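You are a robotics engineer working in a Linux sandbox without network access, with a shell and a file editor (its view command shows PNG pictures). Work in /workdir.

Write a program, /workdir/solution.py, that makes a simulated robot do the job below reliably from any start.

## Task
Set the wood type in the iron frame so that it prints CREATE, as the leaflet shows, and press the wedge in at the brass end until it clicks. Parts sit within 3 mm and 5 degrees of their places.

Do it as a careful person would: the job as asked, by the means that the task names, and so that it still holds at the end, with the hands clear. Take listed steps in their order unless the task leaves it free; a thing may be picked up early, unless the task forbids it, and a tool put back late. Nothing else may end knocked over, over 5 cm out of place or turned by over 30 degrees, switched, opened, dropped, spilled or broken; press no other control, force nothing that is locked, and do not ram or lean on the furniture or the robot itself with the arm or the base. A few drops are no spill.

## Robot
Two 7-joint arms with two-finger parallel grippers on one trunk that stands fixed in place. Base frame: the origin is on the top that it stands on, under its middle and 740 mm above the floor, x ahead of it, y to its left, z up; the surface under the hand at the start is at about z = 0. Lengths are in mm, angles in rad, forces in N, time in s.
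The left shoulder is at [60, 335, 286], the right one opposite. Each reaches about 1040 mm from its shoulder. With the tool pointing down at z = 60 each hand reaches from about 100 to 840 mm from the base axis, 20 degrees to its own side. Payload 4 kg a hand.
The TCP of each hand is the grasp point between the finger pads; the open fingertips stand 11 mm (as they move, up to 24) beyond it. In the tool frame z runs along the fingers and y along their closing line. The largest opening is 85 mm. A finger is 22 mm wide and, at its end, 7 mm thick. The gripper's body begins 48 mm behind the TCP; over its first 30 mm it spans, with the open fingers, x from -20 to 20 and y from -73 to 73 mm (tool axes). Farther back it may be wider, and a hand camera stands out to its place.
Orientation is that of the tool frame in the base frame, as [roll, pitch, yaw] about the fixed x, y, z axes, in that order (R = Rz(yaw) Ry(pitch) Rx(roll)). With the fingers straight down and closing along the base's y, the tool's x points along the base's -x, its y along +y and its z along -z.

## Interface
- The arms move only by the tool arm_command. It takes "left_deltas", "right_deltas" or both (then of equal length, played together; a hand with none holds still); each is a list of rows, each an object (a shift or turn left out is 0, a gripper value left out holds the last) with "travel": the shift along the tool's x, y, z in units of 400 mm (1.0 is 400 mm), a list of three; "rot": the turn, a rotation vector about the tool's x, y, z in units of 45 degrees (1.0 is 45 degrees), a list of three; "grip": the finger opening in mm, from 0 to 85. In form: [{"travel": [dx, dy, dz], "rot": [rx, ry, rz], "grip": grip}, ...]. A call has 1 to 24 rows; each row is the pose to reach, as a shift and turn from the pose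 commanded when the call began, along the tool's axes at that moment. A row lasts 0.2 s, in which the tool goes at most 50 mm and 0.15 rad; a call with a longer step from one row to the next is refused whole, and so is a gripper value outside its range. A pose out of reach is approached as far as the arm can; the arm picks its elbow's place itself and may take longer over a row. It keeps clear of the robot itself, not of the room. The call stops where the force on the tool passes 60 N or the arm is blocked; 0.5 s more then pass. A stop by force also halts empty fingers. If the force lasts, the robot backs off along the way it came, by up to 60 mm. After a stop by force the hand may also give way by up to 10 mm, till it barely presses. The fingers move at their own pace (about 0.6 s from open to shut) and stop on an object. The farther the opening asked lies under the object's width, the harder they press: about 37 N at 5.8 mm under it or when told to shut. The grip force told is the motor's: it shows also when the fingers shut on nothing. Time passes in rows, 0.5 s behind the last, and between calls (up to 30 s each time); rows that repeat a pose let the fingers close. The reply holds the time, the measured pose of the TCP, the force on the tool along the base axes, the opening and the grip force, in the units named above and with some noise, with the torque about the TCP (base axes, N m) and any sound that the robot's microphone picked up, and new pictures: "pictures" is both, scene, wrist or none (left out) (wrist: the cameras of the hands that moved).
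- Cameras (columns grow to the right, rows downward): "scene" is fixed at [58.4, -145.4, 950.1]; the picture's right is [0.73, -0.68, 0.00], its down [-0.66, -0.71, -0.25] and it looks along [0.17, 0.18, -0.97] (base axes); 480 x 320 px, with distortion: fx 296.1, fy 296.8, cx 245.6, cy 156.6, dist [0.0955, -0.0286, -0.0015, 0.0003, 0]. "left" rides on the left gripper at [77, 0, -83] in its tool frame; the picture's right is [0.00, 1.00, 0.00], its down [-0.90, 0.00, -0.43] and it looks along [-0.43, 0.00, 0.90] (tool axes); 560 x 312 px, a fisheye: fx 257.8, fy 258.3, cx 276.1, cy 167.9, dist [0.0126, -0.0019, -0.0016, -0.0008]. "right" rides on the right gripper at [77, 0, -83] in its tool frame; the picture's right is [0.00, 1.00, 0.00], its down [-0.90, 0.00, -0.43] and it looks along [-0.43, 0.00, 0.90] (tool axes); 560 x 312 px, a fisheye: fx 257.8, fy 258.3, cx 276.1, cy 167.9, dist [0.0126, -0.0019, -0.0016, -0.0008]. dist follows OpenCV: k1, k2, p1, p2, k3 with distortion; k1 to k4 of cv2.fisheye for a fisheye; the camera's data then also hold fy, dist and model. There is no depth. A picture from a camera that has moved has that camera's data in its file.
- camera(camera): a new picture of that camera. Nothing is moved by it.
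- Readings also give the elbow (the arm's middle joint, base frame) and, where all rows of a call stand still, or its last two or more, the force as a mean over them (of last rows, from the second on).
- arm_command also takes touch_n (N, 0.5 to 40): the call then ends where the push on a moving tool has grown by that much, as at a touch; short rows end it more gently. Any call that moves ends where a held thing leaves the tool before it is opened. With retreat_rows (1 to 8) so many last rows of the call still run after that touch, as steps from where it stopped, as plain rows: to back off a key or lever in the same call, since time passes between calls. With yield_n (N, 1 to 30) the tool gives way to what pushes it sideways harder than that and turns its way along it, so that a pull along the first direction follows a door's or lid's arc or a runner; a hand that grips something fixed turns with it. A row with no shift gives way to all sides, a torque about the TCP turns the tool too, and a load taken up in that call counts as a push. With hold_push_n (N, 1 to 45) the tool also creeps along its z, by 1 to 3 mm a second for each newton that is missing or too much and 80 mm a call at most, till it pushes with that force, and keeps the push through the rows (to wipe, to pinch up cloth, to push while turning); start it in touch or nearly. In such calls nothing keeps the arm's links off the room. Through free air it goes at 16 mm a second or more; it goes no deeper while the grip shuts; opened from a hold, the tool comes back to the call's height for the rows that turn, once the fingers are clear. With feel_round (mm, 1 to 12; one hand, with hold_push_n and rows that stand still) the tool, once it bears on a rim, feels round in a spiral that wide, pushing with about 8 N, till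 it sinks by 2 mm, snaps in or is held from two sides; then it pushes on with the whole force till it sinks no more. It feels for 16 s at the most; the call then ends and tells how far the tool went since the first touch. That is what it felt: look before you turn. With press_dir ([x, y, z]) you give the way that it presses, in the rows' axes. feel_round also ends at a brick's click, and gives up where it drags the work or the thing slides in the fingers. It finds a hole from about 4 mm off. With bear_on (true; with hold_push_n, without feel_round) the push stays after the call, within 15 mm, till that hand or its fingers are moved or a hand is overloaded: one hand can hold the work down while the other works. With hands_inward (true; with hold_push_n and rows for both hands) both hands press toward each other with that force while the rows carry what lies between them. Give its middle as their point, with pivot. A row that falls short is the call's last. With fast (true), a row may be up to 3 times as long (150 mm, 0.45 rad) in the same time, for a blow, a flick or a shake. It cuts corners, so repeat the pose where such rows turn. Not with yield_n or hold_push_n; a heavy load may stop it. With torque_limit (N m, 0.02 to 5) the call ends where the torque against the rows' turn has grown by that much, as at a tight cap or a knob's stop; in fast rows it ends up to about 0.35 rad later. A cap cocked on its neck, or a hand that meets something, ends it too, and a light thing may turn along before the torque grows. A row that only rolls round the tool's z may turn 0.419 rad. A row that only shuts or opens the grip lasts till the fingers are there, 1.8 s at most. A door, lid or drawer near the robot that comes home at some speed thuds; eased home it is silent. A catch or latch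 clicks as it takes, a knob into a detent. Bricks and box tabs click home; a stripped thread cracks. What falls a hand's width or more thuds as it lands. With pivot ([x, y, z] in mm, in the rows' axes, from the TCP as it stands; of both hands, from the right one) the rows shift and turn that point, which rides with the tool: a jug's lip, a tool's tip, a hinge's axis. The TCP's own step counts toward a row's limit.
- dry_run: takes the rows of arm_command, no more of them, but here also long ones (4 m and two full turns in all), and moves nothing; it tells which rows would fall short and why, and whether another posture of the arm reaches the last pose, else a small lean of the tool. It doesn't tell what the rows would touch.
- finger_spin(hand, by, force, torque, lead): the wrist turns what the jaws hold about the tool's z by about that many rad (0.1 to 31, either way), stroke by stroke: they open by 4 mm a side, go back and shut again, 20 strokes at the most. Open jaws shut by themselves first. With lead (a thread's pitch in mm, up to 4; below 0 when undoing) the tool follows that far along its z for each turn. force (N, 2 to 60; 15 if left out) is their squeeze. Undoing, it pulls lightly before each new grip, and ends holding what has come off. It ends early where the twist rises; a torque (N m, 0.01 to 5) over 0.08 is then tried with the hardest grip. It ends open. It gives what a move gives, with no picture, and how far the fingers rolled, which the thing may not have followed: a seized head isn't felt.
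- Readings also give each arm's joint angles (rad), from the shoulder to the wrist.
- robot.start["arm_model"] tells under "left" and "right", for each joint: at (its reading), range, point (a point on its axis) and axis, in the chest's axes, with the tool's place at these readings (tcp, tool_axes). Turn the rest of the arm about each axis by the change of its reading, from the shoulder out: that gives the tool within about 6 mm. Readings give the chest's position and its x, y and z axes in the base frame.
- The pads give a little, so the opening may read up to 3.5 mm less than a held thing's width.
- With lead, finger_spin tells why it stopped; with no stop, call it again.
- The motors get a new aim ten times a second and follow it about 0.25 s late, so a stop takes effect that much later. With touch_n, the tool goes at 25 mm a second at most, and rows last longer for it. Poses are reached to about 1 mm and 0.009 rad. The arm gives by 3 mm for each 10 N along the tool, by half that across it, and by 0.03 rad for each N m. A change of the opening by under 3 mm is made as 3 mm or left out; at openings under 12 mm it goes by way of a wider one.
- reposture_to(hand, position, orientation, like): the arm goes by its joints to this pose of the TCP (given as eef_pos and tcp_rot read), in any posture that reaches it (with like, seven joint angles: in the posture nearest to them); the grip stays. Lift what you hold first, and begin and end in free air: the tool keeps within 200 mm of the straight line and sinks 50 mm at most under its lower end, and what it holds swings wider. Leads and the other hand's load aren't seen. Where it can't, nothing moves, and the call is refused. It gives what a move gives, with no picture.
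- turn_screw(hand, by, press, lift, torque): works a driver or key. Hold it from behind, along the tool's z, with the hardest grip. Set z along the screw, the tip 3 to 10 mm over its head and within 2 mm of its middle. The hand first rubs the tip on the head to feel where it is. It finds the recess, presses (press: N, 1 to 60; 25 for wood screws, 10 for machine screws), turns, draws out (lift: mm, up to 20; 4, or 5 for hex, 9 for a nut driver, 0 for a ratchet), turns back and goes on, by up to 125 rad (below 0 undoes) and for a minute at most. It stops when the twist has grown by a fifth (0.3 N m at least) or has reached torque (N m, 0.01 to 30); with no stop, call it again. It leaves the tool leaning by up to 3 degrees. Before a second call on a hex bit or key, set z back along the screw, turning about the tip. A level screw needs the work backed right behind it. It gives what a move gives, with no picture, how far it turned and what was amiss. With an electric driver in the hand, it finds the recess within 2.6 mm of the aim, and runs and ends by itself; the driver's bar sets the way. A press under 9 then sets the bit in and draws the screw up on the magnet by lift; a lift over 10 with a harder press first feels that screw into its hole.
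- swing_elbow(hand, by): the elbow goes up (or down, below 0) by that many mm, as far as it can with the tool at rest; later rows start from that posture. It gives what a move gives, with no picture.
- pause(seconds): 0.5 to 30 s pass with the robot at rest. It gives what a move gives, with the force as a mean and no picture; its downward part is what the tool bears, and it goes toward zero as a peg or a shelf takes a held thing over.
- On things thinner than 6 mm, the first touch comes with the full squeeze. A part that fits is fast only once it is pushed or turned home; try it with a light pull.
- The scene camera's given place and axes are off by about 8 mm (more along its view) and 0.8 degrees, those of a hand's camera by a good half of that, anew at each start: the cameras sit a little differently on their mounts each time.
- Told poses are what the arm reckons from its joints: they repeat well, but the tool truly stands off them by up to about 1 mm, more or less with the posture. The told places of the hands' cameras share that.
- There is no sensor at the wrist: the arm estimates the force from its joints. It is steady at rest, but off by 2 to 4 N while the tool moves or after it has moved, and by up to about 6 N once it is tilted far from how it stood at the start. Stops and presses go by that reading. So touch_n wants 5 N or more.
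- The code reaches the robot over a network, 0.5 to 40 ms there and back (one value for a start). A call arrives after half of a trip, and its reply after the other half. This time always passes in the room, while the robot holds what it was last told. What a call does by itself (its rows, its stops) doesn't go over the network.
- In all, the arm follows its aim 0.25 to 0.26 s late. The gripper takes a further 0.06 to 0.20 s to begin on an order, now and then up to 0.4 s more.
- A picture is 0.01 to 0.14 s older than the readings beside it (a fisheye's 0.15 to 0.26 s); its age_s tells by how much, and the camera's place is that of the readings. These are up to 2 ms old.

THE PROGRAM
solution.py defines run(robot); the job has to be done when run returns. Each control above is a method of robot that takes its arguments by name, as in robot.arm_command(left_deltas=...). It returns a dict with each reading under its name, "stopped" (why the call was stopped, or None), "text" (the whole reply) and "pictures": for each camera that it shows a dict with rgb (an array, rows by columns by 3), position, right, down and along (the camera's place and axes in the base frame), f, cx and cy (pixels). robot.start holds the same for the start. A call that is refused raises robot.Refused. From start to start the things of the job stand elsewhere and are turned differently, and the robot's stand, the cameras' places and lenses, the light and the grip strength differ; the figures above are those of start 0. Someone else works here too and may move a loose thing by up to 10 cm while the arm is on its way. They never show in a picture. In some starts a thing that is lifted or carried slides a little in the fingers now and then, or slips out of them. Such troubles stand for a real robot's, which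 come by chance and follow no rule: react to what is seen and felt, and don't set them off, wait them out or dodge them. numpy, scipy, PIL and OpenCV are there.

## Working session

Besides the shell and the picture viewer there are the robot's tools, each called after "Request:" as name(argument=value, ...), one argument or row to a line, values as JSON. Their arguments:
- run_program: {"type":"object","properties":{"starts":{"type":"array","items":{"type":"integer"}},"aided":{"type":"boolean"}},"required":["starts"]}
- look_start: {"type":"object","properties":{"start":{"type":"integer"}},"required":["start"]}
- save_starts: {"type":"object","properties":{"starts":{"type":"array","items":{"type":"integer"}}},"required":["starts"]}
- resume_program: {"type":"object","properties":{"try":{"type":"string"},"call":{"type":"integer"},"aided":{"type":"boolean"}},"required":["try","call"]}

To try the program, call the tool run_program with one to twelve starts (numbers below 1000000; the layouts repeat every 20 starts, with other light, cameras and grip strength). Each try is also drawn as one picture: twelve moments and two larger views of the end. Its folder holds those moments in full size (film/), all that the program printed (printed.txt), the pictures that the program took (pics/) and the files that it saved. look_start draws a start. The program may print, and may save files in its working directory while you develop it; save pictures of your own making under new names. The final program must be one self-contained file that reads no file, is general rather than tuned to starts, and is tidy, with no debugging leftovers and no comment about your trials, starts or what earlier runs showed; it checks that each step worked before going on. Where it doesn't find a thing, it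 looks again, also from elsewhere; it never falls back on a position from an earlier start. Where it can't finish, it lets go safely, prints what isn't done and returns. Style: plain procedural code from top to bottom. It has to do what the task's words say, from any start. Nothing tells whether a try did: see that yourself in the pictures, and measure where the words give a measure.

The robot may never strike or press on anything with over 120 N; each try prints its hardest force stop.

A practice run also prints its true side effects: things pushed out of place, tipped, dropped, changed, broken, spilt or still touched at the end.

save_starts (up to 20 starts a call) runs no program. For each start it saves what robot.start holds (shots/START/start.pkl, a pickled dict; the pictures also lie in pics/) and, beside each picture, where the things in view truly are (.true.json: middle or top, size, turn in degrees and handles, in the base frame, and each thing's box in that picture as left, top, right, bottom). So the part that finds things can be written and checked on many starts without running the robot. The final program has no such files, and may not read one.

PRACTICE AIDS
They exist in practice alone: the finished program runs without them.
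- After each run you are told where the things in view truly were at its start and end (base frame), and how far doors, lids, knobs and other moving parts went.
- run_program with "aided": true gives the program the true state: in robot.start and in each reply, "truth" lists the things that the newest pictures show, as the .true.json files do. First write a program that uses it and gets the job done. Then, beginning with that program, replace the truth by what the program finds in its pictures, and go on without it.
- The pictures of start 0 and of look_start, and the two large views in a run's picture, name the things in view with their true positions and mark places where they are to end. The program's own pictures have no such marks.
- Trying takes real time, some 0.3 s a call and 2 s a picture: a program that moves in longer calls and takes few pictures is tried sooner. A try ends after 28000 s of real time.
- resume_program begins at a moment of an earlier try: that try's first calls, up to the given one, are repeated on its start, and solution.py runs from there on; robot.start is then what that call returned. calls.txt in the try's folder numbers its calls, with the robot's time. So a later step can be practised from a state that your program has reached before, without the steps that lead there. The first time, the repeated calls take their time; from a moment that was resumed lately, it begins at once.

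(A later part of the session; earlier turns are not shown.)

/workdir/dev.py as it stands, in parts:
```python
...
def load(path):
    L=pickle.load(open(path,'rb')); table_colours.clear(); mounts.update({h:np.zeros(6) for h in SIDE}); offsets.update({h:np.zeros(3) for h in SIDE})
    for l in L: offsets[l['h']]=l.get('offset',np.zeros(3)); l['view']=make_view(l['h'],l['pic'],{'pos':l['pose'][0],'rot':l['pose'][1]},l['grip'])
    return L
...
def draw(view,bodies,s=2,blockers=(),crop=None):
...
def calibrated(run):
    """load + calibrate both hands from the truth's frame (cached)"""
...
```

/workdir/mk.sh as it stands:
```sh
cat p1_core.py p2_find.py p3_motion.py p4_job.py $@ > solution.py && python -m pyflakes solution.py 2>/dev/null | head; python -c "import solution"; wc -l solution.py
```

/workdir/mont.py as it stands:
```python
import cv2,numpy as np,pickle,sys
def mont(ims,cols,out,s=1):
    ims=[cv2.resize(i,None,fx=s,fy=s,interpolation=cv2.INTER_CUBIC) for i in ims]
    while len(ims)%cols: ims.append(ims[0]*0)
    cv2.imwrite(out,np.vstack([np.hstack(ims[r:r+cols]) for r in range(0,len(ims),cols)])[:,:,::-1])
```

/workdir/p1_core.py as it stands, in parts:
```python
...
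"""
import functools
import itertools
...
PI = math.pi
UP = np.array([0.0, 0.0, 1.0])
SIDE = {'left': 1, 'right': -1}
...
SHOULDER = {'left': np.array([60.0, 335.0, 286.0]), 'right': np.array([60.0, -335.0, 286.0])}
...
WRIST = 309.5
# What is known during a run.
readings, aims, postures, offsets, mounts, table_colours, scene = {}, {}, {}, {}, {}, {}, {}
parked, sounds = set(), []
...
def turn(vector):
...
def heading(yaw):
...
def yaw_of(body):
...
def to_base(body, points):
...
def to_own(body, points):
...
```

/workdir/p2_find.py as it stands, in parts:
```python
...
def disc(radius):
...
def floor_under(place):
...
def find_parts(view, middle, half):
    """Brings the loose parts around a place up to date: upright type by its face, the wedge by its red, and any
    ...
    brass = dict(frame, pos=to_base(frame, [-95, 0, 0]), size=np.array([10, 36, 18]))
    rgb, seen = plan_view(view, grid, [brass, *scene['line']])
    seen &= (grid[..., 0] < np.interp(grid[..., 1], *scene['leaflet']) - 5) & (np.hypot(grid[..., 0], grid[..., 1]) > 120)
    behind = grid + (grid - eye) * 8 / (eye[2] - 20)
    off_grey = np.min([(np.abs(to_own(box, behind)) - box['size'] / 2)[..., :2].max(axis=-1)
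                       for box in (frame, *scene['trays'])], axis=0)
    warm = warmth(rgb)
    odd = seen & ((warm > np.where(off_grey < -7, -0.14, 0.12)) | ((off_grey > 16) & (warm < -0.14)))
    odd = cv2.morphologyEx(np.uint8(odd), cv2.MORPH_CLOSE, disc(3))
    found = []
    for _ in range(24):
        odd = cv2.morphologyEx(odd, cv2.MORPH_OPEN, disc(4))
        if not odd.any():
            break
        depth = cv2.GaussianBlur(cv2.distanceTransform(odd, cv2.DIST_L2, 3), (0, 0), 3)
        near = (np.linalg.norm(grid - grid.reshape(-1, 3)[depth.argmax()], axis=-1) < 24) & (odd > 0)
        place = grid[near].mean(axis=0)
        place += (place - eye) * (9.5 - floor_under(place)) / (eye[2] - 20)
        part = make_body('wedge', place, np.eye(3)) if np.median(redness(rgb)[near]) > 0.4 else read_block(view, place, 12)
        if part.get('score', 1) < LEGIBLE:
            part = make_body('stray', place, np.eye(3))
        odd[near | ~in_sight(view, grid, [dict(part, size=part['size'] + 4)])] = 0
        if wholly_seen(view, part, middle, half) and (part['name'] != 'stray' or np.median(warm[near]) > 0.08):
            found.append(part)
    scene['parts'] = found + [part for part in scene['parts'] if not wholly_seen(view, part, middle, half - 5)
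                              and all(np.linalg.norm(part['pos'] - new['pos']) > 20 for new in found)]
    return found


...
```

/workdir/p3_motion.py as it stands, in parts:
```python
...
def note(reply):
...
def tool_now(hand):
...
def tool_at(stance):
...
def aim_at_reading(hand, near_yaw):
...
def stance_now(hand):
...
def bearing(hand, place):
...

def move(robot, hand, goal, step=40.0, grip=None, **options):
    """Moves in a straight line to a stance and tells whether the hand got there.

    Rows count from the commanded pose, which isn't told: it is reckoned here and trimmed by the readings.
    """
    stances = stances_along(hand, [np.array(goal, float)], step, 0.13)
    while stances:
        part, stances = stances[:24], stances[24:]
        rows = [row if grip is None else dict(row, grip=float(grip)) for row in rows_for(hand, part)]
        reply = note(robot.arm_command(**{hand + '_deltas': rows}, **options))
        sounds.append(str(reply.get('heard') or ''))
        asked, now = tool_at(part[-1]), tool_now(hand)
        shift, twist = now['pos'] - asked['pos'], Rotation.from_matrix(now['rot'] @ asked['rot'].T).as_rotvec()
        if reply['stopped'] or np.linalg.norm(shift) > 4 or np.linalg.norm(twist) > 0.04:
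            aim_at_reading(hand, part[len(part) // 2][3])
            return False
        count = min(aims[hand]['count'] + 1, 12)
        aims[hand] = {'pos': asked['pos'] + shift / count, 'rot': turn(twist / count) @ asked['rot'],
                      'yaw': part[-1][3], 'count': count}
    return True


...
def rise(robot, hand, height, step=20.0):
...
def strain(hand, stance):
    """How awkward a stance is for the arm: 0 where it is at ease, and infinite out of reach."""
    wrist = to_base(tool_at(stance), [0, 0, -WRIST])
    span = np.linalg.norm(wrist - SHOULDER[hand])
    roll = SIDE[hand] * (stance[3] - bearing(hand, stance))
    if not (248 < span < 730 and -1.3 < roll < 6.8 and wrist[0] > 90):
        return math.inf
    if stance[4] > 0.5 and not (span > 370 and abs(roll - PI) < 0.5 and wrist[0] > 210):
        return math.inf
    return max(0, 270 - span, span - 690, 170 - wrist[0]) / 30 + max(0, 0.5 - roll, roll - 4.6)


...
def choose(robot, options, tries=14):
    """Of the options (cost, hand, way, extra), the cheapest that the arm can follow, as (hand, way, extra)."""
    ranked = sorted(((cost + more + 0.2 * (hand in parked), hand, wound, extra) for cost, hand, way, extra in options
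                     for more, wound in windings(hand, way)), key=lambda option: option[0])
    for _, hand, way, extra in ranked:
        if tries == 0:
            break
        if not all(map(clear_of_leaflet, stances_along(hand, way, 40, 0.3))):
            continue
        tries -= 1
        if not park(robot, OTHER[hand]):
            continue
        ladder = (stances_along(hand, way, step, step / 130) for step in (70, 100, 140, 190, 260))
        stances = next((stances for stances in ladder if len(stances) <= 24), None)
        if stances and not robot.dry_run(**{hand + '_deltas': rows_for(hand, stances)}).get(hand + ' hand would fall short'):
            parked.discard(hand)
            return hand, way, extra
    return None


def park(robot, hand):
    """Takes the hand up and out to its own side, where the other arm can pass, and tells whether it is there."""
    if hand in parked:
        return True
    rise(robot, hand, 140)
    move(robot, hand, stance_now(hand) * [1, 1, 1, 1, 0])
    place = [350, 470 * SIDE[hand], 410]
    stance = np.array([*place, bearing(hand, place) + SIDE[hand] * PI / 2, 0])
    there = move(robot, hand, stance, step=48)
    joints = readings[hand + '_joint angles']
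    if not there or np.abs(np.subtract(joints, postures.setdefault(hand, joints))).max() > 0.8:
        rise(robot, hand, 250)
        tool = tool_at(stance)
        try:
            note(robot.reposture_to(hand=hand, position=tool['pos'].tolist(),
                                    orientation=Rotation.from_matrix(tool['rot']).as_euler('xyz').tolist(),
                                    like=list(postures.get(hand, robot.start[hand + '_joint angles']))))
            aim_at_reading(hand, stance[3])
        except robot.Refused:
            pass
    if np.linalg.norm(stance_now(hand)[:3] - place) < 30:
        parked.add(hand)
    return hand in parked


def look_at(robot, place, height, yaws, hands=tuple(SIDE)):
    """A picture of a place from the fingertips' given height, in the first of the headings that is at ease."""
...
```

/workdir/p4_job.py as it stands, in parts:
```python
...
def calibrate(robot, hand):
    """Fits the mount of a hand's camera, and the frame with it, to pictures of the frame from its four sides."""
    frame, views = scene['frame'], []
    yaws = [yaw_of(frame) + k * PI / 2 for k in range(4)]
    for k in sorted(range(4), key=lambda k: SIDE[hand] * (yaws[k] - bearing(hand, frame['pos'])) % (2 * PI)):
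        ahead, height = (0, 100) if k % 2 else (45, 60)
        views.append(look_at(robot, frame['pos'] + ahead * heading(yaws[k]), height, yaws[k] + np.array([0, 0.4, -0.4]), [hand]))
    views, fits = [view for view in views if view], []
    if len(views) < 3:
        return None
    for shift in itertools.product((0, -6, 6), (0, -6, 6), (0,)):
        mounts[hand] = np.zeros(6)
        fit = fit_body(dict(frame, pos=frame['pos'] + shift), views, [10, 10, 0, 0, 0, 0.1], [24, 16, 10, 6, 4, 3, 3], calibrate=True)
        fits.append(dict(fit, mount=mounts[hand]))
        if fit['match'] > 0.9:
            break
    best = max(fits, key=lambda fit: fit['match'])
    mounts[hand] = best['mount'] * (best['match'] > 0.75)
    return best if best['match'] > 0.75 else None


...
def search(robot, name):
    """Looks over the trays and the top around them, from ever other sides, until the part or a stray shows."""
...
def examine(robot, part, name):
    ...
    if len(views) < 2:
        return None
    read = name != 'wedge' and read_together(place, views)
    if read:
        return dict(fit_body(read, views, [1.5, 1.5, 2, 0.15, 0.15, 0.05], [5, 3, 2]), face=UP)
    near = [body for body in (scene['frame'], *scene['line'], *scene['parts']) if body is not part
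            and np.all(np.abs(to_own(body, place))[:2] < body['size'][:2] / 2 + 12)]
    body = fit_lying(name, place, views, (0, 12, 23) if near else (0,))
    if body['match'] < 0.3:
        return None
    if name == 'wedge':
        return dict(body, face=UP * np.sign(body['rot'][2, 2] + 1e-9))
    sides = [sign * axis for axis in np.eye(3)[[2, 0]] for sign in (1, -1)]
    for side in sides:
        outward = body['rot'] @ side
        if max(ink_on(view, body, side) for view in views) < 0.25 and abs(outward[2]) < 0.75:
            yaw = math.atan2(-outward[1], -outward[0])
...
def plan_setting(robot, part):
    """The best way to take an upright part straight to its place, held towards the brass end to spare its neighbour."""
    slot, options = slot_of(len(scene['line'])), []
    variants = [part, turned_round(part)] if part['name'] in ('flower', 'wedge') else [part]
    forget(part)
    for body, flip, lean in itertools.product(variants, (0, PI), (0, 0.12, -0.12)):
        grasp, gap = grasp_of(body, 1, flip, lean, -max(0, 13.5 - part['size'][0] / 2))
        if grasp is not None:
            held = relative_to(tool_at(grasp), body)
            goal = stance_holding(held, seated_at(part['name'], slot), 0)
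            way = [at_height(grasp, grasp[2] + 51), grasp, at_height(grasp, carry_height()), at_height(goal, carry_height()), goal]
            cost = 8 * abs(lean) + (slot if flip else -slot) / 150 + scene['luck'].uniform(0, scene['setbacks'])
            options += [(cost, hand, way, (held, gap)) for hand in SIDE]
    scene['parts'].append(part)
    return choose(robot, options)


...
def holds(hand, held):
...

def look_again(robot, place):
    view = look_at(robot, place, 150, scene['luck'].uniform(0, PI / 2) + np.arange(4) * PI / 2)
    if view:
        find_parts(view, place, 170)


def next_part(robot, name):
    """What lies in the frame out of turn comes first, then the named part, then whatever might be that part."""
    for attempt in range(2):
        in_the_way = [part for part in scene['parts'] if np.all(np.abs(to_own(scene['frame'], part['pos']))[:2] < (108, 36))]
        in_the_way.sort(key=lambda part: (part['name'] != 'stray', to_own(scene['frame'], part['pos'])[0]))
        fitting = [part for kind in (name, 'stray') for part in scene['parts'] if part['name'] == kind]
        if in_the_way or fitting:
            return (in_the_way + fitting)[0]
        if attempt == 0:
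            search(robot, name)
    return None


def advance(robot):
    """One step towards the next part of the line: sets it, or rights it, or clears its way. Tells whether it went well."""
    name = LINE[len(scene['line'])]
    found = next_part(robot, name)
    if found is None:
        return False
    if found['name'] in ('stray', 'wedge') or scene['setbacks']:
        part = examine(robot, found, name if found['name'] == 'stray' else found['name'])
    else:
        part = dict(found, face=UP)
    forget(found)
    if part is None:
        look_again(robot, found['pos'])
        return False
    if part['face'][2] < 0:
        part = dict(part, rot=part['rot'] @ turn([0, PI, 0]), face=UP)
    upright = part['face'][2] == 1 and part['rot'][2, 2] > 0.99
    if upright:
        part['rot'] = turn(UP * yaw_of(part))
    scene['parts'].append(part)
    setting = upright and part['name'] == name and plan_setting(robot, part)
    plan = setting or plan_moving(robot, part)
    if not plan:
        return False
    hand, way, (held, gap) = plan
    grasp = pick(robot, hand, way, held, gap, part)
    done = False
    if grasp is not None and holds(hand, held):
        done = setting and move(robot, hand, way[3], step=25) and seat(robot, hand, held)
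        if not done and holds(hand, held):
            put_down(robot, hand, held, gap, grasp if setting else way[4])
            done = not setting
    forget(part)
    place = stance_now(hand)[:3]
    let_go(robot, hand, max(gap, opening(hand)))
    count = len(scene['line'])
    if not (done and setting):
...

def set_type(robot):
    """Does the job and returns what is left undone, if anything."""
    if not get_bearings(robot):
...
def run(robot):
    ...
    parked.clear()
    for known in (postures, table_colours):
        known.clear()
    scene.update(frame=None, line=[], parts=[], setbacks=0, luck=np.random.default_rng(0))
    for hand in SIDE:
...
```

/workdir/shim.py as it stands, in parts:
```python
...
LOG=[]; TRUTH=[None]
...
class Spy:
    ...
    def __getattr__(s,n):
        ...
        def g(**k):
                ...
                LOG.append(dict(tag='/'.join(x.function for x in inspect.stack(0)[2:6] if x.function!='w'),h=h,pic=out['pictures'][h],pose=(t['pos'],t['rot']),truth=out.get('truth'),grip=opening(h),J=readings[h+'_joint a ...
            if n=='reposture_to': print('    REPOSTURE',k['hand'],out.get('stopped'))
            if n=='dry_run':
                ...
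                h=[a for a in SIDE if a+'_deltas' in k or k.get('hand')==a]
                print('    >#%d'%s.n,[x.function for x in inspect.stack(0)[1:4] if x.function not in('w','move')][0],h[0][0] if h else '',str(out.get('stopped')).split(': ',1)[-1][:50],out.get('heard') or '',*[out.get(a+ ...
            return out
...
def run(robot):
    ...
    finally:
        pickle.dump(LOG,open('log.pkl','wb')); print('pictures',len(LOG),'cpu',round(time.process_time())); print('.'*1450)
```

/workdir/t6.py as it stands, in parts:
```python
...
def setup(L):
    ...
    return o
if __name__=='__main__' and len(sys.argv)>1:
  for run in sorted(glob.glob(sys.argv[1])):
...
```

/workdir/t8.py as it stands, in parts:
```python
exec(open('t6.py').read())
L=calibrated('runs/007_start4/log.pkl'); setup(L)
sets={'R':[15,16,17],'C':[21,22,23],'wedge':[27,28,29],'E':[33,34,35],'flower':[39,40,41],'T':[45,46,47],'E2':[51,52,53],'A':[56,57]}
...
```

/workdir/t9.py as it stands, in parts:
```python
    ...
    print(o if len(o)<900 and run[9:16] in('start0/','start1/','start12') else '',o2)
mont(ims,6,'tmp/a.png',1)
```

Request:
run_program(
  starts=[0,5],
  aided=true,
)

```text
start 0: the program ran to its end; ended at 547 s after 299 calls; force stops 0; side effects: none; picture: runs/009_start0/film.png
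truly, at the start (base frame, mm): iron type frame middle [239.0, -23.0, 9.0], turned -20.0 degrees; letter c block middle [223.0, -156.0, 17.0], turned -87.0 degrees; letter r block middle [320.0, 230.0, 17.0], turned -96.0 degrees; letter e block middle [233.0, 295.0, 17.0], turned 4.0 degrees; letter a block middle [240.0, 223.0, 17.0], turned -82.0 degrees; letter t block middle [301.0, -163.0, 17.0], turned 79.0 degrees; letter e block middle [221.0, -228.0, 17.0], turned -105.0 degrees; flower block middle [315.0, 302.0, 17.0], turned -71.0 degrees; red wedge middle [299.0, -235.0, 16.0], turned -85.0 degrees; word stamp leaflet middle [549.0, -75.0, 133.0], turned -95.0 degrees; wedge tray middle [279.0, -229.0, 6.0], turned -93.0 degrees; letter n block middle [215.0, -298.0, 17.0], turned -84.0 degrees; letter tray middle [295.0, 299.0, 6.0], turned -86.0 degrees; letter k block middle [234.0, 365.0, 17.0], turned -93.0 degrees
truly, at the end (base frame, mm): iron type frame middle [239.0, -23.0, 9.0], turned -20.0 degrees; letter c block middle [193.0, -162.0, 17.0], turned -88.0 degrees; letter r block middle [320.0, 230.0, 17.0], turned -96.0 degrees; letter e block middle [233.0, 295.0, 17.0], turned 4.0 degrees; letter a block middle [240.0, 223.0, 17.0], turned -82.0 degrees; letter t block middle [301.0, -163.0, 17.0], turned 79.0 degrees; letter e block middle [221.0, -228.0, 17.0], turned -105.0 degrees; flower block middle [315.0, 302.0, 17.0], turned -71.0 degrees; red wedge middle [299.0, -235.0, 16.0], turned -85.0 degrees; pink t-shirt middle [265.0, 557.0, 22.0], its own corners (two of the hem, then the upper outer ends) [[288.0, 507.0, 3.0], [259.0, 561.0, 2.0], [327.0, 590.0, 1.0], [150.0, 513.0, 2.0]], the middle of its top edge [230.0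, 602.0, 2.0], 22% lying open; letter k block middle [234.0, 365.0, 17.0], turned -93.0 degrees
e C(141.3 13.1 9.8 161° up[0.09, -0.09, 0.99] m0.35) face[0. 0. 1.]
  plan_setting None
  plan_moving None
  advance False
STEP #227 C pic 41 setbacks 6
    dry: l row 7, 8 (row 7: the arm would meet the robot's body; short by 0.0 mm and 0.454 rad; another posture of the ar
    REPOSTURE left None
  examine C(139.8 14.2 18.7 -33° up[-0.77, 0.14, -0.63] m0.31) face[-0. -0. -1.]
  plan_moving left [140.2  14.   21.7  -0.4   0.1] -> [210.7  88.9  18.    2.1  -0.4] gap 48
     fit pick C [-0.1  1.1] 0.4° m0.43
  pick None
  find_parts stray(150.9 9.7 10.5 0°)
     fit check_line frame [0.2 0.1] 0.0° m0.84
  line 
  find_parts stray(148.9 11.3 10.5 0°)
  advance False
STEP #276 C pic 49 setbacks 7
  examine C(141.2 13.3 10.0 161° up[0.11, -0.06, 0.99] m0.34) face[0. 0. 1.]
  plan_setting None
  plan_moving None
  advance False
    >#298 park r the arm was blocked (upper arm on something outsid  [290.4, -318.9, 347.3] [-1.5, 0.1, -0.2] 
    REPOSTURE right None
Not done: not set: C, R, E, A, T, E, flower, wedge.
pictures 53 cpu 127
..............................................................................................................................................................................................................................................................................................................................................................................................................................................................................................................................................................................................................................................................................................................................................................................................................................................................................................................................................................................................................................................................................................................................................................................................................................................................................................................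............................................................................................................................................................................................

start 5: the program ran to its end; ended at 704 s after 405 calls; force stops 0; side effects: none; picture: runs/009_start5/film.png
truly, at the start (base frame, mm): iron type frame middle [307.0, 49.0, 9.0], turned 138.0 degrees; letter c block middle [287.0, -153.0, 17.0], turned -92.0 degrees; letter r block middle [351.0, 277.0, 17.0], turned -106.0 degrees; letter e block middle [277.0, 355.0, 17.0], turned -6.0 degrees; letter a block middle [271.0, 284.0, 17.0], turned -92.0 degrees; letter t block middle [364.0, -166.0, 17.0], turned 74.0 degrees; letter e block middle [279.0, -225.0, 17.0], turned -110.0 degrees; flower block middle [359.0, 348.0, 17.0], turned -81.0 degrees; red wedge middle [356.0, -238.0, 16.0], turned -90.0 degrees; wedge tray middle [337.0, -231.0, 6.0], turned -98.0 degrees; word stamp leaflet middle [611.0, 103.0, 133.0], turned -90.0 degrees; letter n block middle [267.0, -294.0, 17.0], turned -89.0 degrees; letter tray middle [339.0, 349.0, 6.0], turned -96.0 degrees; letter k block middle [291.0, 424.0, 17.0], turned -103.0 degrees
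truly, at the end (base frame, mm): iron type frame middle [307.0, 49.0, 9.0], turned 138.0 degrees; letter c block middle [250.0, 101.0, 20.0], turned 138.0 degrees; letter r block middle [351.0, 277.0, 17.0], turned -106.0 degrees; letter e block middle [277.0, 355.0, 17.0], turned -6.0 degrees; letter a block middle [271.0, 284.0, 17.0], turned -92.0 degrees; letter t block middle [364.0, -166.0, 17.0], turned 74.0 degrees; letter e block middle [279.0, -225.0, 17.0], turned -110.0 degrees; flower block middle [359.0, 348.0, 17.0], turned -81.0 degrees; red wedge middle [356.0, -238.0, 16.0], turned -90.0 degrees; letter k block middle [291.0, 424.0, 17.0], turned -103.0 degrees; pink t-shirt middle [315.0, 607.0, 22.0], its own corners (two of the hem, then the upper outer ends) [[338.0, 556.0, 3.0], [309.0, 611.0, 2.0], [377.0, 639.0, 1.0], [200.0, 563.0, 2.0]], the middle of its top edge [280.0, 652.0, 2.0], 22% lying open; letter tray middle [339.0, 349.0, 6.0], turned -96.0 degrees
ft None
  examine None
  find_parts T(361.7 -164.9 16.5 75° s0.91) stray(378.2 -13.9 10.5 0°)
  advance False
STEP #287 R pic 51 setbacks 3
    REPOSTURE left None
  examine R(369.8 -7.9 9.6 138° up[0.04, -0.09, 1.0] m0.33) face[0. 0. 1.]
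  plan_setting None
  plan_moving None
  advance False
STEP #310 R pic 55 setbacks 4
  examine R(369.3 -6.9 11.8 139° up[0.01, -0.08, 1.0] m0.32) face[0. 0. 1.]
  plan_setting None
  plan_moving None
  advance False
STEP #332 R pic 59 setbacks 5
  examine R(369.6 -7.5 10.2 140° up[0.05, -0.13, 0.99] m0.33) face[0. 0. 1.]
  plan_setting None
  plan_moving None
  advance False
STEP #354 R pic 63 setbacks 6
    REPOSTURE left None
  examine R(371.5 -8.8 7.6 96° up[-0.99, -0.07, 0.08] m0.36) face[0. 0. 1.]
  plan_moving None
  advance False
    REPOSTURE right None
STEP #378 R pic 67 setbacks 7
    REPOSTURE left None
  examine R(371.9 -7.8 10.4 53° up[-0.94, -0.35, 0.01] m0.32) face[0. 0. 1.]
  plan_moving None
  advance False
Not done: not set: R, E, A, T, E, flower, wedge.
pictures 72 cpu 170
..........................................................................................................................................................................................................................................................................................................................................................................................................................................................................................................................................................................................................................................................................................................................................................................................................................................................................................................................................................................................................................................................................................................................................................................................................................................................................................................................................................................................................................................................................................................
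```

```bash
cd /workdir && head -32 runs/009_start0/printed.txt | cut -c1-200; echo; head -32 runs/009_start5/printed.txt | cut -c1-200; cat > t10.py <<'E'
exec(open('t6.py').read())
def replay(run):
    L=load(run)
    for h in SIDE: mounts[h]=[l for l in L if l['h']==h][-1]['mount']
    return L
def at(l):
    scene.update({k:v for k,v in l['scene'].items()}); return l['view']
E
cat > t11.py <<'E'
exec(open('t10.py').read().replace("__main__","x"))
exec(open('t10.py').read())
L=replay('runs/009_start0/log.pkl')
print([(i,l['elbow']) for i,l in enumerate(L) if l['h']=='right'][-6:])
l=[l for l in L if 'check_line' in l['tag']][0]; v=at(l); f=scene['frame']
a=draw(v,[f],2)
b=cv2.imread('runs/009_start0/film/'+sorted(__import__('os').listdir('runs/009_start0/film'))[-1])[:,:,::-1]
mont([a[:480,240:880],cv2.resize(b,(640,480))],2,'tmp/a.png')
E
sed -i "s/if __name__=='__main__' and len(sys.argv)>1:/if sys.argv[0]=='t6.py':/" t6.py; sed -i 1d t11.py; python t11.py
```

```text
  locate_frame True
  calibrate frame(238.9 -22.4 9.0 -20° m0.89 s0.88)
  calibrate frame(238.9 -23.8 9.0 -20° m0.90 s0.88)
  find_parts K(233.7 365.9 16.5 -95° s0.92) A(238.9 224.1 16.5 -80° s0.90) R(318.5 230.9 16.5 -95° s0.92) E(231.7 296.0 16.5 5° s0.89) flower(313.9 303.3 16.5 110° s0.93)
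  find_parts N(213.4 -296.3 16.5 -85° s0.86) E(220.1 -225.7 16.5 -105° s0.87) T(300.9 -161.6 16.5 80° s0.91) C(223.1 -154.4 16.5 -90° s0.90) wedge(299.2 -235.0 16.5 0°) stray(216.8 -341.9 16.5 0°)
STEP #67 C pic 13 setbacks 0
  plan_setting right [ 223.1 -152.9   14.    -1.6    0. ] -> [311.8 -48.7  16.   -0.3  -0. ] gap 48
     fit pick C [-0.1 -0. ] -0.0° m0.81
    >#73 pick r the force on the tool changed by as much as was as  [223.1, -155.8, 49.8] [0.2, -0.2, 5.3] 
  pick None
  find_parts N(213.2 -297.0 16.5 -85° s0.91) C(192.6 -160.9 16.5 -90° s0.88) T(300.3 -162.5 16.5 80° s0.89) E(220.3 -227.2 16.5 -105° s0.92) wedge(298.3 -235.1 16.5 0°)
     fit check_line frame [-0.  -0.6] -0.2° m0.81
  line 
  find_parts stray(147.6 7.6 10.5 0°)
  advance False
STEP #84 C pic 16 setbacks 1
    dry: r row 7, 8 (row 7: joint 6, 7 at its end (1 is at the shoulder); short by 1.0 mm and 0.873 rad; another posture 
    REPOSTURE right None
  examine C(155.5 7.2 15.2 161° up[-0.09, 0.02, 1.0] m0.35) face[0. 0. 1.]
  plan_setting right [156.9   6.7  20.2  -3.5   0. ] -> [311.5 -49.4  23.5  -0.3  -0. ] gap 48
     fit pick C [ 0.4 -0.4] 0.0° m0.06
  pick None
    REPOSTURE right None
     fit check_line frame [-0.2  0.6] 0.2° m0.78
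  line 
  find_parts stray(148.8 11.2 10.5 0°)
  advance False
STEP #128 C pic 23 setbacks 2
    REPOSTURE left None
  examine C(140.7 12.4 9.5 159° up[0.12, 0.01, 0.99] m0.34) face[0. 0. 1.]
  plan_setting None
  plan_moving None

  locate_frame True
  calibrate frame(306.6 49.2 9.0 138° m0.93 s0.81)
  calibrate frame(306.5 48.6 9.0 137° m0.94 s0.81)
    REPOSTURE right None
  find_parts K(290.6 423.1 16.5 -105° s0.90) A(272.5 282.5 16.5 -90° s0.92) R(351.9 276.4 16.5 -105° s0.92) E(277.1 354.3 16.5 -5° s0.90) flower(359.7 348.0 16.5 100° s0.93)
  find_parts N(265.7 -291.5 16.5 -90° s0.85) E(277.9 -222.9 16.5 -110° s0.85) T(364.7 -164.9 16.5 75° s0.89) C(287.2 -151.1 16.5 -95° s0.90) wedge(356.1 -238.4 16.5 0°)
STEP #66 C pic 13 setbacks 0
  plan_setting right [ 287.4 -149.6   14.    -1.7    0. ] -> [248.5 100.6  16.   -3.9  -0. ] gap 48
     fit pick C [0. 0.] 0.0° m0.00
  pick None
  find_parts N(265.0 -293.5 16.5 -90° s0.92) E(278.0 -224.3 16.5 -110° s0.92) T(363.8 -165.7 16.5 75° s0.91) C(293.3 -182.4 16.5 -90° s0.92) stray(381.2 -10.7 10.5 0°)
     fit check_line frame [0.1 0.1] -1.2° m0.82
  line 
  find_parts stray(375.9 -17.8 10.5 0°)
  advance False
STEP #80 C pic 16 setbacks 1
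    REPOSTURE left None
  examine None
    dry: r row 7 (row 7: joint 6, 7 at its end (1 is at the shoulder); short by 2.0 mm and 0.576 rad; another posture of 
  advance False
STEP #113 C pic 21 setbacks 2
  examine C(292.7 -181.9 17.3 -90° m0.76 s0.93) face[0. 0. 1.]
    dry: r row 9, 10, 11 (row 9: joint 6, 7 at its end (1 is at the shoulder); short by 7.0 mm and 0.576 rad; another pos
  plan_setting left [ 292.7 -180.4   14.8    1.6    0. ] -> [249.5 101.7  16.   -0.7  -0. ] gap 48
     fit pick C [-0.6  0.4] 0.4° m0.90
  pick [ 292.1 -179.8   14.8    1.6    0. ]
     fit seat C [ 2.1 -1.3] 0.0° m0.73
     fit seat frame [-1.  -2.1] 1.3° m0.92
  seat True
     fit check_line frame [0.9 1.9] -0.1° m0.86
  line C-1
  find_parts stray(380.0 -12.8 10.5 0°)
[(39, [185.2, -183.9, 659.9]), (40, [251.1, -189.9, 634.0]), (44, [239.0, -192.0, 641.0]), (45, [265.0, -165.2, 614.0]), (51, [234.1, -194.0, 644.1]), (52, [303.3, -197.9, 602.9])]
```

View /workdir/tmp/a.png

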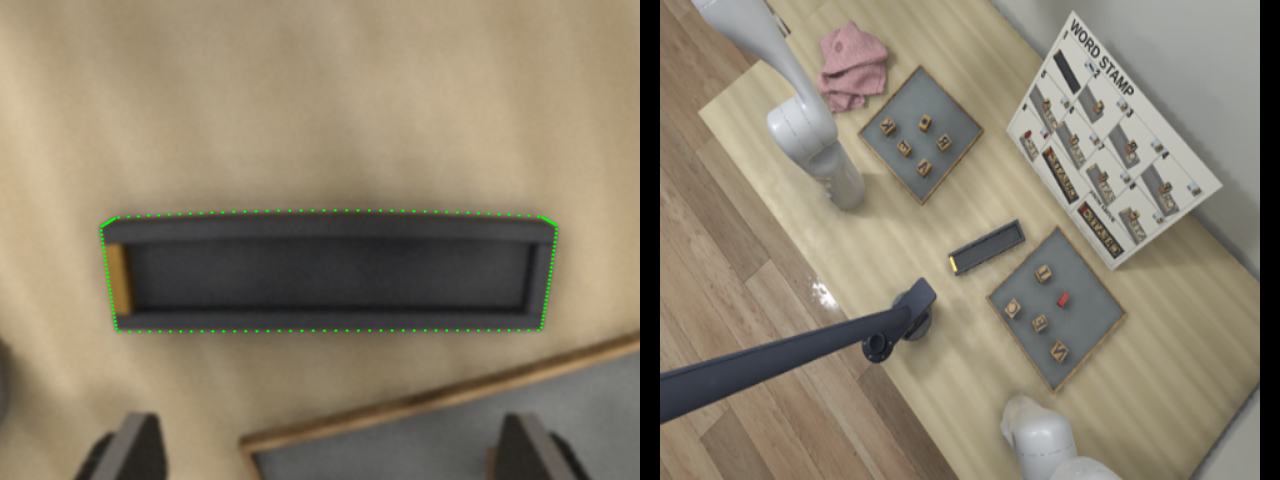

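```bash
cd /workdir && cat > t12.py <<'E'
import json,cv2,numpy as np
from mont import mont
ims=[]
for s in (0,4,5,12):
    c=json.load(open(f'shots/{s}/pics/000_scene.json')); im=cv2.imread(f'shots/{s}/pics/000_scene.png')[:,:,::-1]
    x,y=np.meshgrid(np.arange(-300,900,4.),np.arange(900,-900,-4.)); P=np.stack([x,y,0*x],-1)-c['position']
    A=np.array([c['right'],c['down'],c['along']]); q=P@A.T; u=q[...,0]/q[...,2]; v=q[...,1]/q[...,2]; r=u*u+v*v; k=1+c['dist'][0]*r+c['dist'][1]*r*r
    o=cv2.remap(im,(c['cx']+c['f']*u*k).astype(np.float32),(c['cy']+c['fy']*v*k).astype(np.float32),1); o=np.ascontiguousarray(o); o[r>1.6]=0
    for yy in (-500,-600,-700,-800,0,600): cv2.line(o,(0,(900-yy)//4),(30,(900-yy)//4),(255,0,0)); cv2.putText(o,str(yy),(32,(900-yy)//4+4),0,.35,(255,0,0))
    ims.append(o)
mont(ims,4,'tmp/a.png',1.2)
E
python t12.py; sed -i "s/\*\[out.get(a+'_wrist_force') for a in h\],k.get('hold_push_n',''))/*[out.get(a+'_wrist_force') for a in h],k.get('hold_push_n',''))\n                if 'blocked' in str(out.get('stopped')): print('      BLOCKED',out['stopped'],[(out.get(a+'_elbow'),out.get(a+'_joint angles')) for a in h])/" shim.py
```

```text
(no output)
```

View /workdir/tmp/a.png

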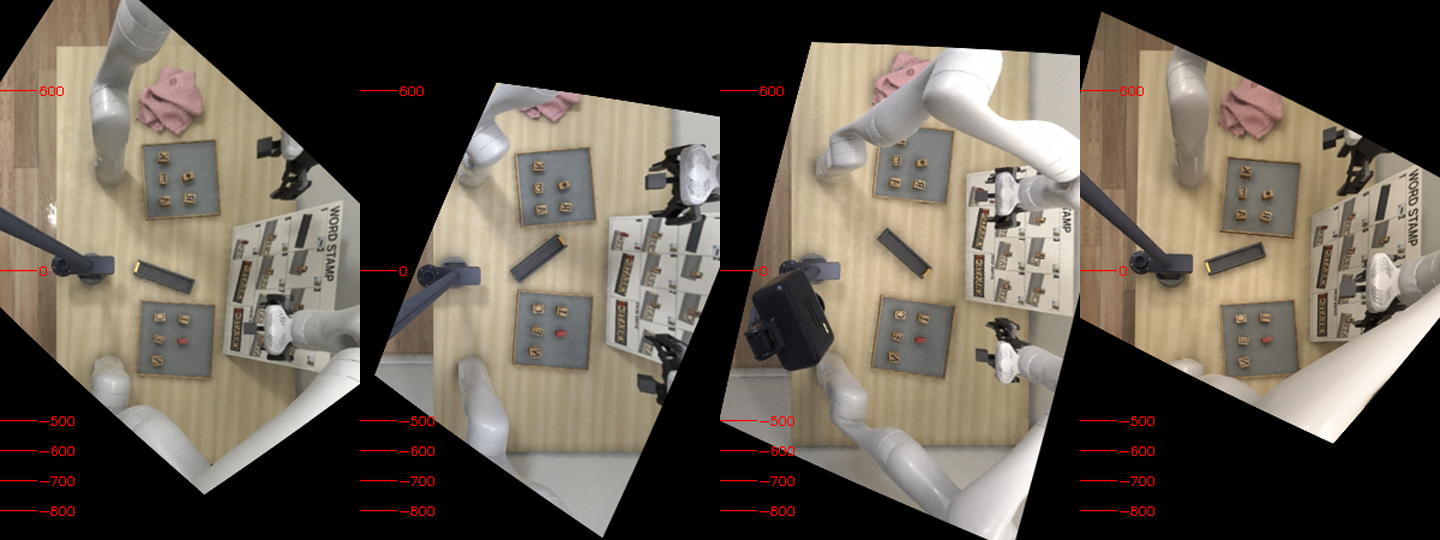

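```bash
cd /workdir && tail -8 runs/009_start0/calls.txt; cp solution.py tmp/sol_keep.py; cat > solution.py <<'E'
def run(robot):
    s=robot.start
    print(s['text'][:1100]); print(s['right_elbow'],s['right_joint angles'])
    r=robot.dry_run(right_deltas=[{'travel':[0,0,-.1]}]); print({k:(v if k!='text' else v[:600]) for k,v in r.items() if k!='pictures'})
E
```

```text
292 517.6 s dry_run
293 520.1 s arm_command
294 521.1 s pause
295 521.1 s camera
296 537.2 s arm_command
297 538.0 s arm_command
298 540.6 s arm_command
299 546.9 s reposture_to
```

Request:
resume_program(
  try="009_start0",
  call=298,
)

```text
start 0: the program ran to its end; ended at 541 s after 1 calls; force stops 0; side effects: none; picture: runs/010_start0/film.png
truly, at the start (base frame, mm): iron type frame middle [239.0, -23.0, 9.0], turned -20.0 degrees; letter c block middle [223.0, -156.0, 17.0], turned -87.0 degrees; letter r block middle [320.0, 230.0, 17.0], turned -96.0 degrees; letter e block middle [233.0, 295.0, 17.0], turned 4.0 degrees; letter a block middle [240.0, 223.0, 17.0], turned -82.0 degrees; letter t block middle [301.0, -163.0, 17.0], turned 79.0 degrees; letter e block middle [221.0, -228.0, 17.0], turned -105.0 degrees; flower block middle [315.0, 302.0, 17.0], turned -71.0 degrees; red wedge middle [299.0, -235.0, 16.0], turned -85.0 degrees; word stamp leaflet middle [549.0, -75.0, 133.0], turned -95.0 degrees; wedge tray middle [279.0, -229.0, 6.0], turned -93.0 degrees; letter n block middle [215.0, -298.0, 17.0], turned -84.0 degrees; letter tray middle [295.0, 299.0, 6.0], turned -86.0 degrees; letter k block middle [234.0, 365.0, 17.0], turned -93.0 degrees
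truly, at the end (base frame, mm): iron type frame middle [239.0, -23.0, 9.0], turned -20.0 degrees; letter c block middle [193.0, -162.0, 17.0], turned -88.0 degrees; letter r block middle [320.0, 230.0, 17.0], turned -96.0 degrees; letter e block middle [233.0, 295.0, 17.0], turned 4.0 degrees; letter a block middle [240.0, 223.0, 17.0], turned -82.0 degrees; letter t block middle [301.0, -163.0, 17.0], turned 79.0 degrees; letter e block middle [221.0, -228.0, 17.0], turned -105.0 degrees; flower block middle [315.0, 302.0, 17.0], turned -71.0 degrees; red wedge middle [299.0, -235.0, 16.0], turned -85.0 degrees; letter n block middle [215.0, -298.0, 17.0], turned -84.0 degrees; wedge tray middle [279.0, -229.0, 6.0], turned -93.0 degrees; pink t-shirt middle [265.0, 557.0, 22.0], its own corners (two of the hem, then the upper outer ends) [[288.0, 507.0, 3.0], [259.0, 561.0, 2.0], [327.0, 590.0, 1.0], [150.0, 513.0, 2.0]], the middle of its top edge [230.0, 602.0, 2.0], 22% lying open; word stamp leaflet middle [549.0, -75.0, 133.0], turned -95.0 degrees; letter k block middle [234.0, 365.0, 17.0], turned -93.0 degrees
time: 540.6
left_eef_pos: [350.7, 468.5, 433.9]
left_tcp_rot: [-3.14, 0.002, -1.134]
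left_wrist_force: [-0.5, 0.7, 0.1]
left_torque: [-0.14, -0.13, 0.13]
left_grip_width: 85.2
left_grasp_force: 0.0
left_joint angles: [1.728, -0.759, 0.986, 1.454, 0.707, 2.051, 0.613]
left_elbow: [113.1, 611.0, 595.1]
right_eef_pos: [290.3, -318.8, 347.3]
right_tcp_rot: [3.138, -0.01, 1.637]
right_wrist_force: [-1.5, 0.1, -0.2]
right_torque: [-0.15, -0.37, 0.2]
right_grip_width: 85.2
right_grasp_force: 0.0
right_joint angles: [-1.22, 0.723, -2.222, 1.878, 0.559, 1.716, 0.592]
right_elbow: [139.1, -593.0, 605.0]
right joints allow a turn about the tool's z of: [4.538, -2.967]
the right upper arm leant on something, up to 48 N
chest position: [-0.2, -0.1, 285.8]
chest axes: [[1.0, -0.0001, 0.0], [0.0001, 1.0, -0.0003], [0.0, 0.0003, 1.0]]
hardest press of base, trunk or arm so far: 31 N
stops so far: 1
stopped in row 11 (right hand): the arm was blocked (upper arm on something outside); the commanded pose is now the measured one
[139.1, -593.0, 605.0] [-1.22, 0.723, -2.222, 1.878, 0.559, 1.716, 0.592]
{'stopped': None, 'text': 'every row is in reach', 'every row is in reach': ''}
```

```bash
cd /workdir && python - <<'E'
s=open('p3_motion.py').read()
s=s.replace('''def move(robot, hand, goal''','''def lift_elbow(robot, hand):
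    """An elbow that has swung aside stays so, and would sweep the room: this takes it back up."""
    aside = heading(bearing(hand, to_base(tool_now(hand), [0, 0, -WRIST])) + PI / 2)
    if abs((readings[hand + '_elbow'] - SHOULDER[hand]) @ aside) > 70:
        with contextlib.suppress(robot.Refused):
            note(robot.swing_elbow(hand=hand, by=250))


def move(robot, hand, goal''')
s=s.replace('''    while stances:
        part, stances = stances[:24], stances[24:]
''','''    far = np.linalg.norm((goal - stance_now(hand))[:2]) > 50
    while stances:
        if far:
            lift_elbow(robot, hand)
        count = sum(abs(bearing(hand, stance) - bearing(hand, stances[0])) < 0.4 for stance in stances[:24])
        part, stances = stances[:count], stances[count:]
''')
s=s.replace("-1.3 < roll < 6.8","-0.2 < roll < 6.5")
a=s.index("    place = [350, 470"); b=s.index("    if np.linalg.norm(stance_now(hand)[:3] - place) < 30")
s=s[:a]+'''    place = [350, 450 * SIDE[hand], 410]
    stance = np.array([*place, bearing(hand, place) + SIDE[hand] * PI / 2, 0])
    if not move(robot, hand, stance, step=48):
        rise(robot, hand, 250)
        tool = tool_at(stance)
        with contextlib.suppress(robot.Refused):
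            note(robot.reposture_to(hand=hand, position=tool['pos'].tolist(), like=list(robot.start[hand + '_joint angles']),
                                    orientation=Rotation.from_matrix(tool['rot']).as_euler('xyz').tolist()))
            aim_at_reading(hand, stance[3])
'''+s[b:]
s=s.replace('''        ladder = (''','''        lift_elbow(robot, hand)
        ladder = (''')
open('p3_motion.py','w').write(s)
s=open('p1_core.py').read()
s=s.replace("import functools","import contextlib\nimport functools").replace("readings, aims, postures, offsets, mounts, table_colours, scene = {}, {}, {}, {}, {}, {}, {}","readings, aims, offsets, mounts, table_colours, scene = {}, {}, {}, {}, {}, {}")
open('p1_core.py','w').write(s)
s=open('p2_find.py').read()
s=s.replace("odd = cv2.morphologyEx(np.uint8(odd), cv2.MORPH_CLOSE, disc(3))","odd = cv2.morphologyEx(np.uint8(odd), cv2.MORPH_CLOSE, disc(3)) * seen")
s=s.replace("(part['name'] != 'stray' or np.median(warm[near]) > 0.08):","(part['name'] != 'stray' or (np.median(warm[near]) > 0.08 and depth.max() > 3.3)):")
s=s.replace("            found.append(part)","            found.append(dict(part, depth=depth.max()))")
open('p2_find.py','w').write(s)
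s=open('p4_job.py').read()
s=s.replace("""    for known in (postures, table_colours):
        known.clear()
""","    table_colours.clear()\n")
s=s.replace('''        ahead, height = (0, 100) if k % 2 else (45, 60)
        views.append(look_at(robot, frame['pos'] + ahead * heading(yaws[k]), height, yaws[k] + np.array([0, 0.4, -0.4]), [hand]))
''','''        for ahead, height in [(0, 110)] if k % 2 else [(45, 55), (-65, 55)]:
            views.append(look_at(robot, frame['pos'] + ahead * heading(yaws[k]), height, yaws[k] + np.array([0, 0.4, -0.4]), [hand]))
''').replace("if len(views) < 3:","if len(views) < 4:")
s=s.replace("if body['match'] < 0.3:","if body['match'] < 0.42:")
a=s.index("def next_part"); b=s.index("def advance")
s=s[:a]+'''def next_part(robot, name):
    """What lies in the frame out of turn comes first, then the named part, then a stray; what has failed before, later."""
    def rank(part):
        along, aside, _ = to_own(scene['frame'], part['pos'])
        order = along / 300 + 0.7 * (part['name'] != 'stray') if abs(along) < 108 and abs(aside) < 36 else (
            {name: 1.5, 'stray': 2.5}.get(part['name'], math.inf))
        return order + 1.2 * sum(np.linalg.norm(part['pos'] - place) < 20 for place in scene['failed'])

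    if min(map(rank, scene['parts']), default=math.inf) > 4.5:
        search(robot, name)
    return min((part for part in scene['parts'] if rank(part) < math.inf), key=rank, default=None)


'''+s[b:]
s=s.replace('''    if found is None:
        return False
''','''    if found is None:
        return False
    scene['failed'].append(found['pos'])
''')
s=s.replace('''        part['rot'] = turn(UP * yaw_of(part))
''','''        standing = floor_under(part['pos']) + 10.5
        part = dict(part, rot=turn(UP * yaw_of(part)),
                    pos=np.array([*part['pos'][:2], standing]) if abs(part['pos'][2] - standing) < 4 else part['pos'])
''')
s=s.replace('''    if grasp is not None and holds(hand, held):
''','''    if grasp is not None:
        scene['failed'].pop()
    if grasp is not None and holds(hand, held):
''')
s=s.replace("parts=[], setbacks=0","parts=[], failed=[], setbacks=0")
open('p4_job.py','w').write(s)
s=open('shim.py').read()
s=s.replace("            if n=='reposture_to'","            for a in SIDE:\n                if out.get(a+'_elbow'): WIDE[a]=max(WIDE[a],out[a+'_elbow'][1]*SIDE[a])\n            if n=='swing_elbow': print('    swing',k['hand'][0],readings[k['hand']+'_elbow'],'->',out.get(k['hand']+'_elbow'),np.subtract(out.get(k['hand']+'_eef_pos'),readings[k['hand']+'_eef_pos']))\n            if n=='reposture_to'").replace("LOG=[];","WIDE={'left':0,'right':0}; LOG=[];").replace("'cpu',round(time.process_time()))","'cpu',round(time.process_time()),'widest elbow',WIDE)")
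open('shim.py','w').write(s)
E
cat > t11.py <<'E'
exec(open('t10.py').read())
for run in ('runs/009_start0/log.pkl','runs/009_start5/log.pkl'):
    L=replay(run); o=''
    for l in L:
        if 'check_line' in l['tag'] or 'look_again' in l['tag'] or 'set_type' in l['tag'].split('/')[1]:
            v=at(l); o+=' | '+' '.join('%s%.1f'%(p['name'][0],p['depth']) for p in find_parts(v,l['pose'][0],170))
    print(o)
L=calibrated('runs/007_start4/log.pkl'); setup(L)
print(' | '.join(' '.join('%s%.1f'%(p['name'][0],p['depth']) for p in find_parts(l['view'],l['pose'][0],170)) for l in L[-12:]))
E
python t11.py; sh mk.sh shim.py
```

```text
 | K9.9 A7.9 R7.5 f7.1 E6.9 | N10.5 E8.3 T7.5 C7.5 w5.3 | N10.1 C7.7 T7.5 E7.4 w4.3 | C10.7 |  |  |  | 
 | K9.9 A8.0 R7.6 E7.2 f3.3 | N10.3 E8.2 T7.5 C7.4 w5.3 | N10.3 E7.6 T7.5 C7.2 s3.6 |  |  |  | T9.9 |  | T9.4 s3.3 |  | T9.4
s10.2 s9.4 w7.3 | s9.7 w7.4 s6.9 | s8.3 w7.9 | w8.6 s6.6 s3.8 | s8.5 w6.9 | s12.4 K9.6 s6.2 | s13.5 K9.0 | K10.0 s7.8 s6.6 | s9.4 K7.9 | K10.5 s9.0 s8.1 s6.5 | N10.6 s9.4 s6.7 s6.0 | w8.3 s7.2
1217 solution.py
```

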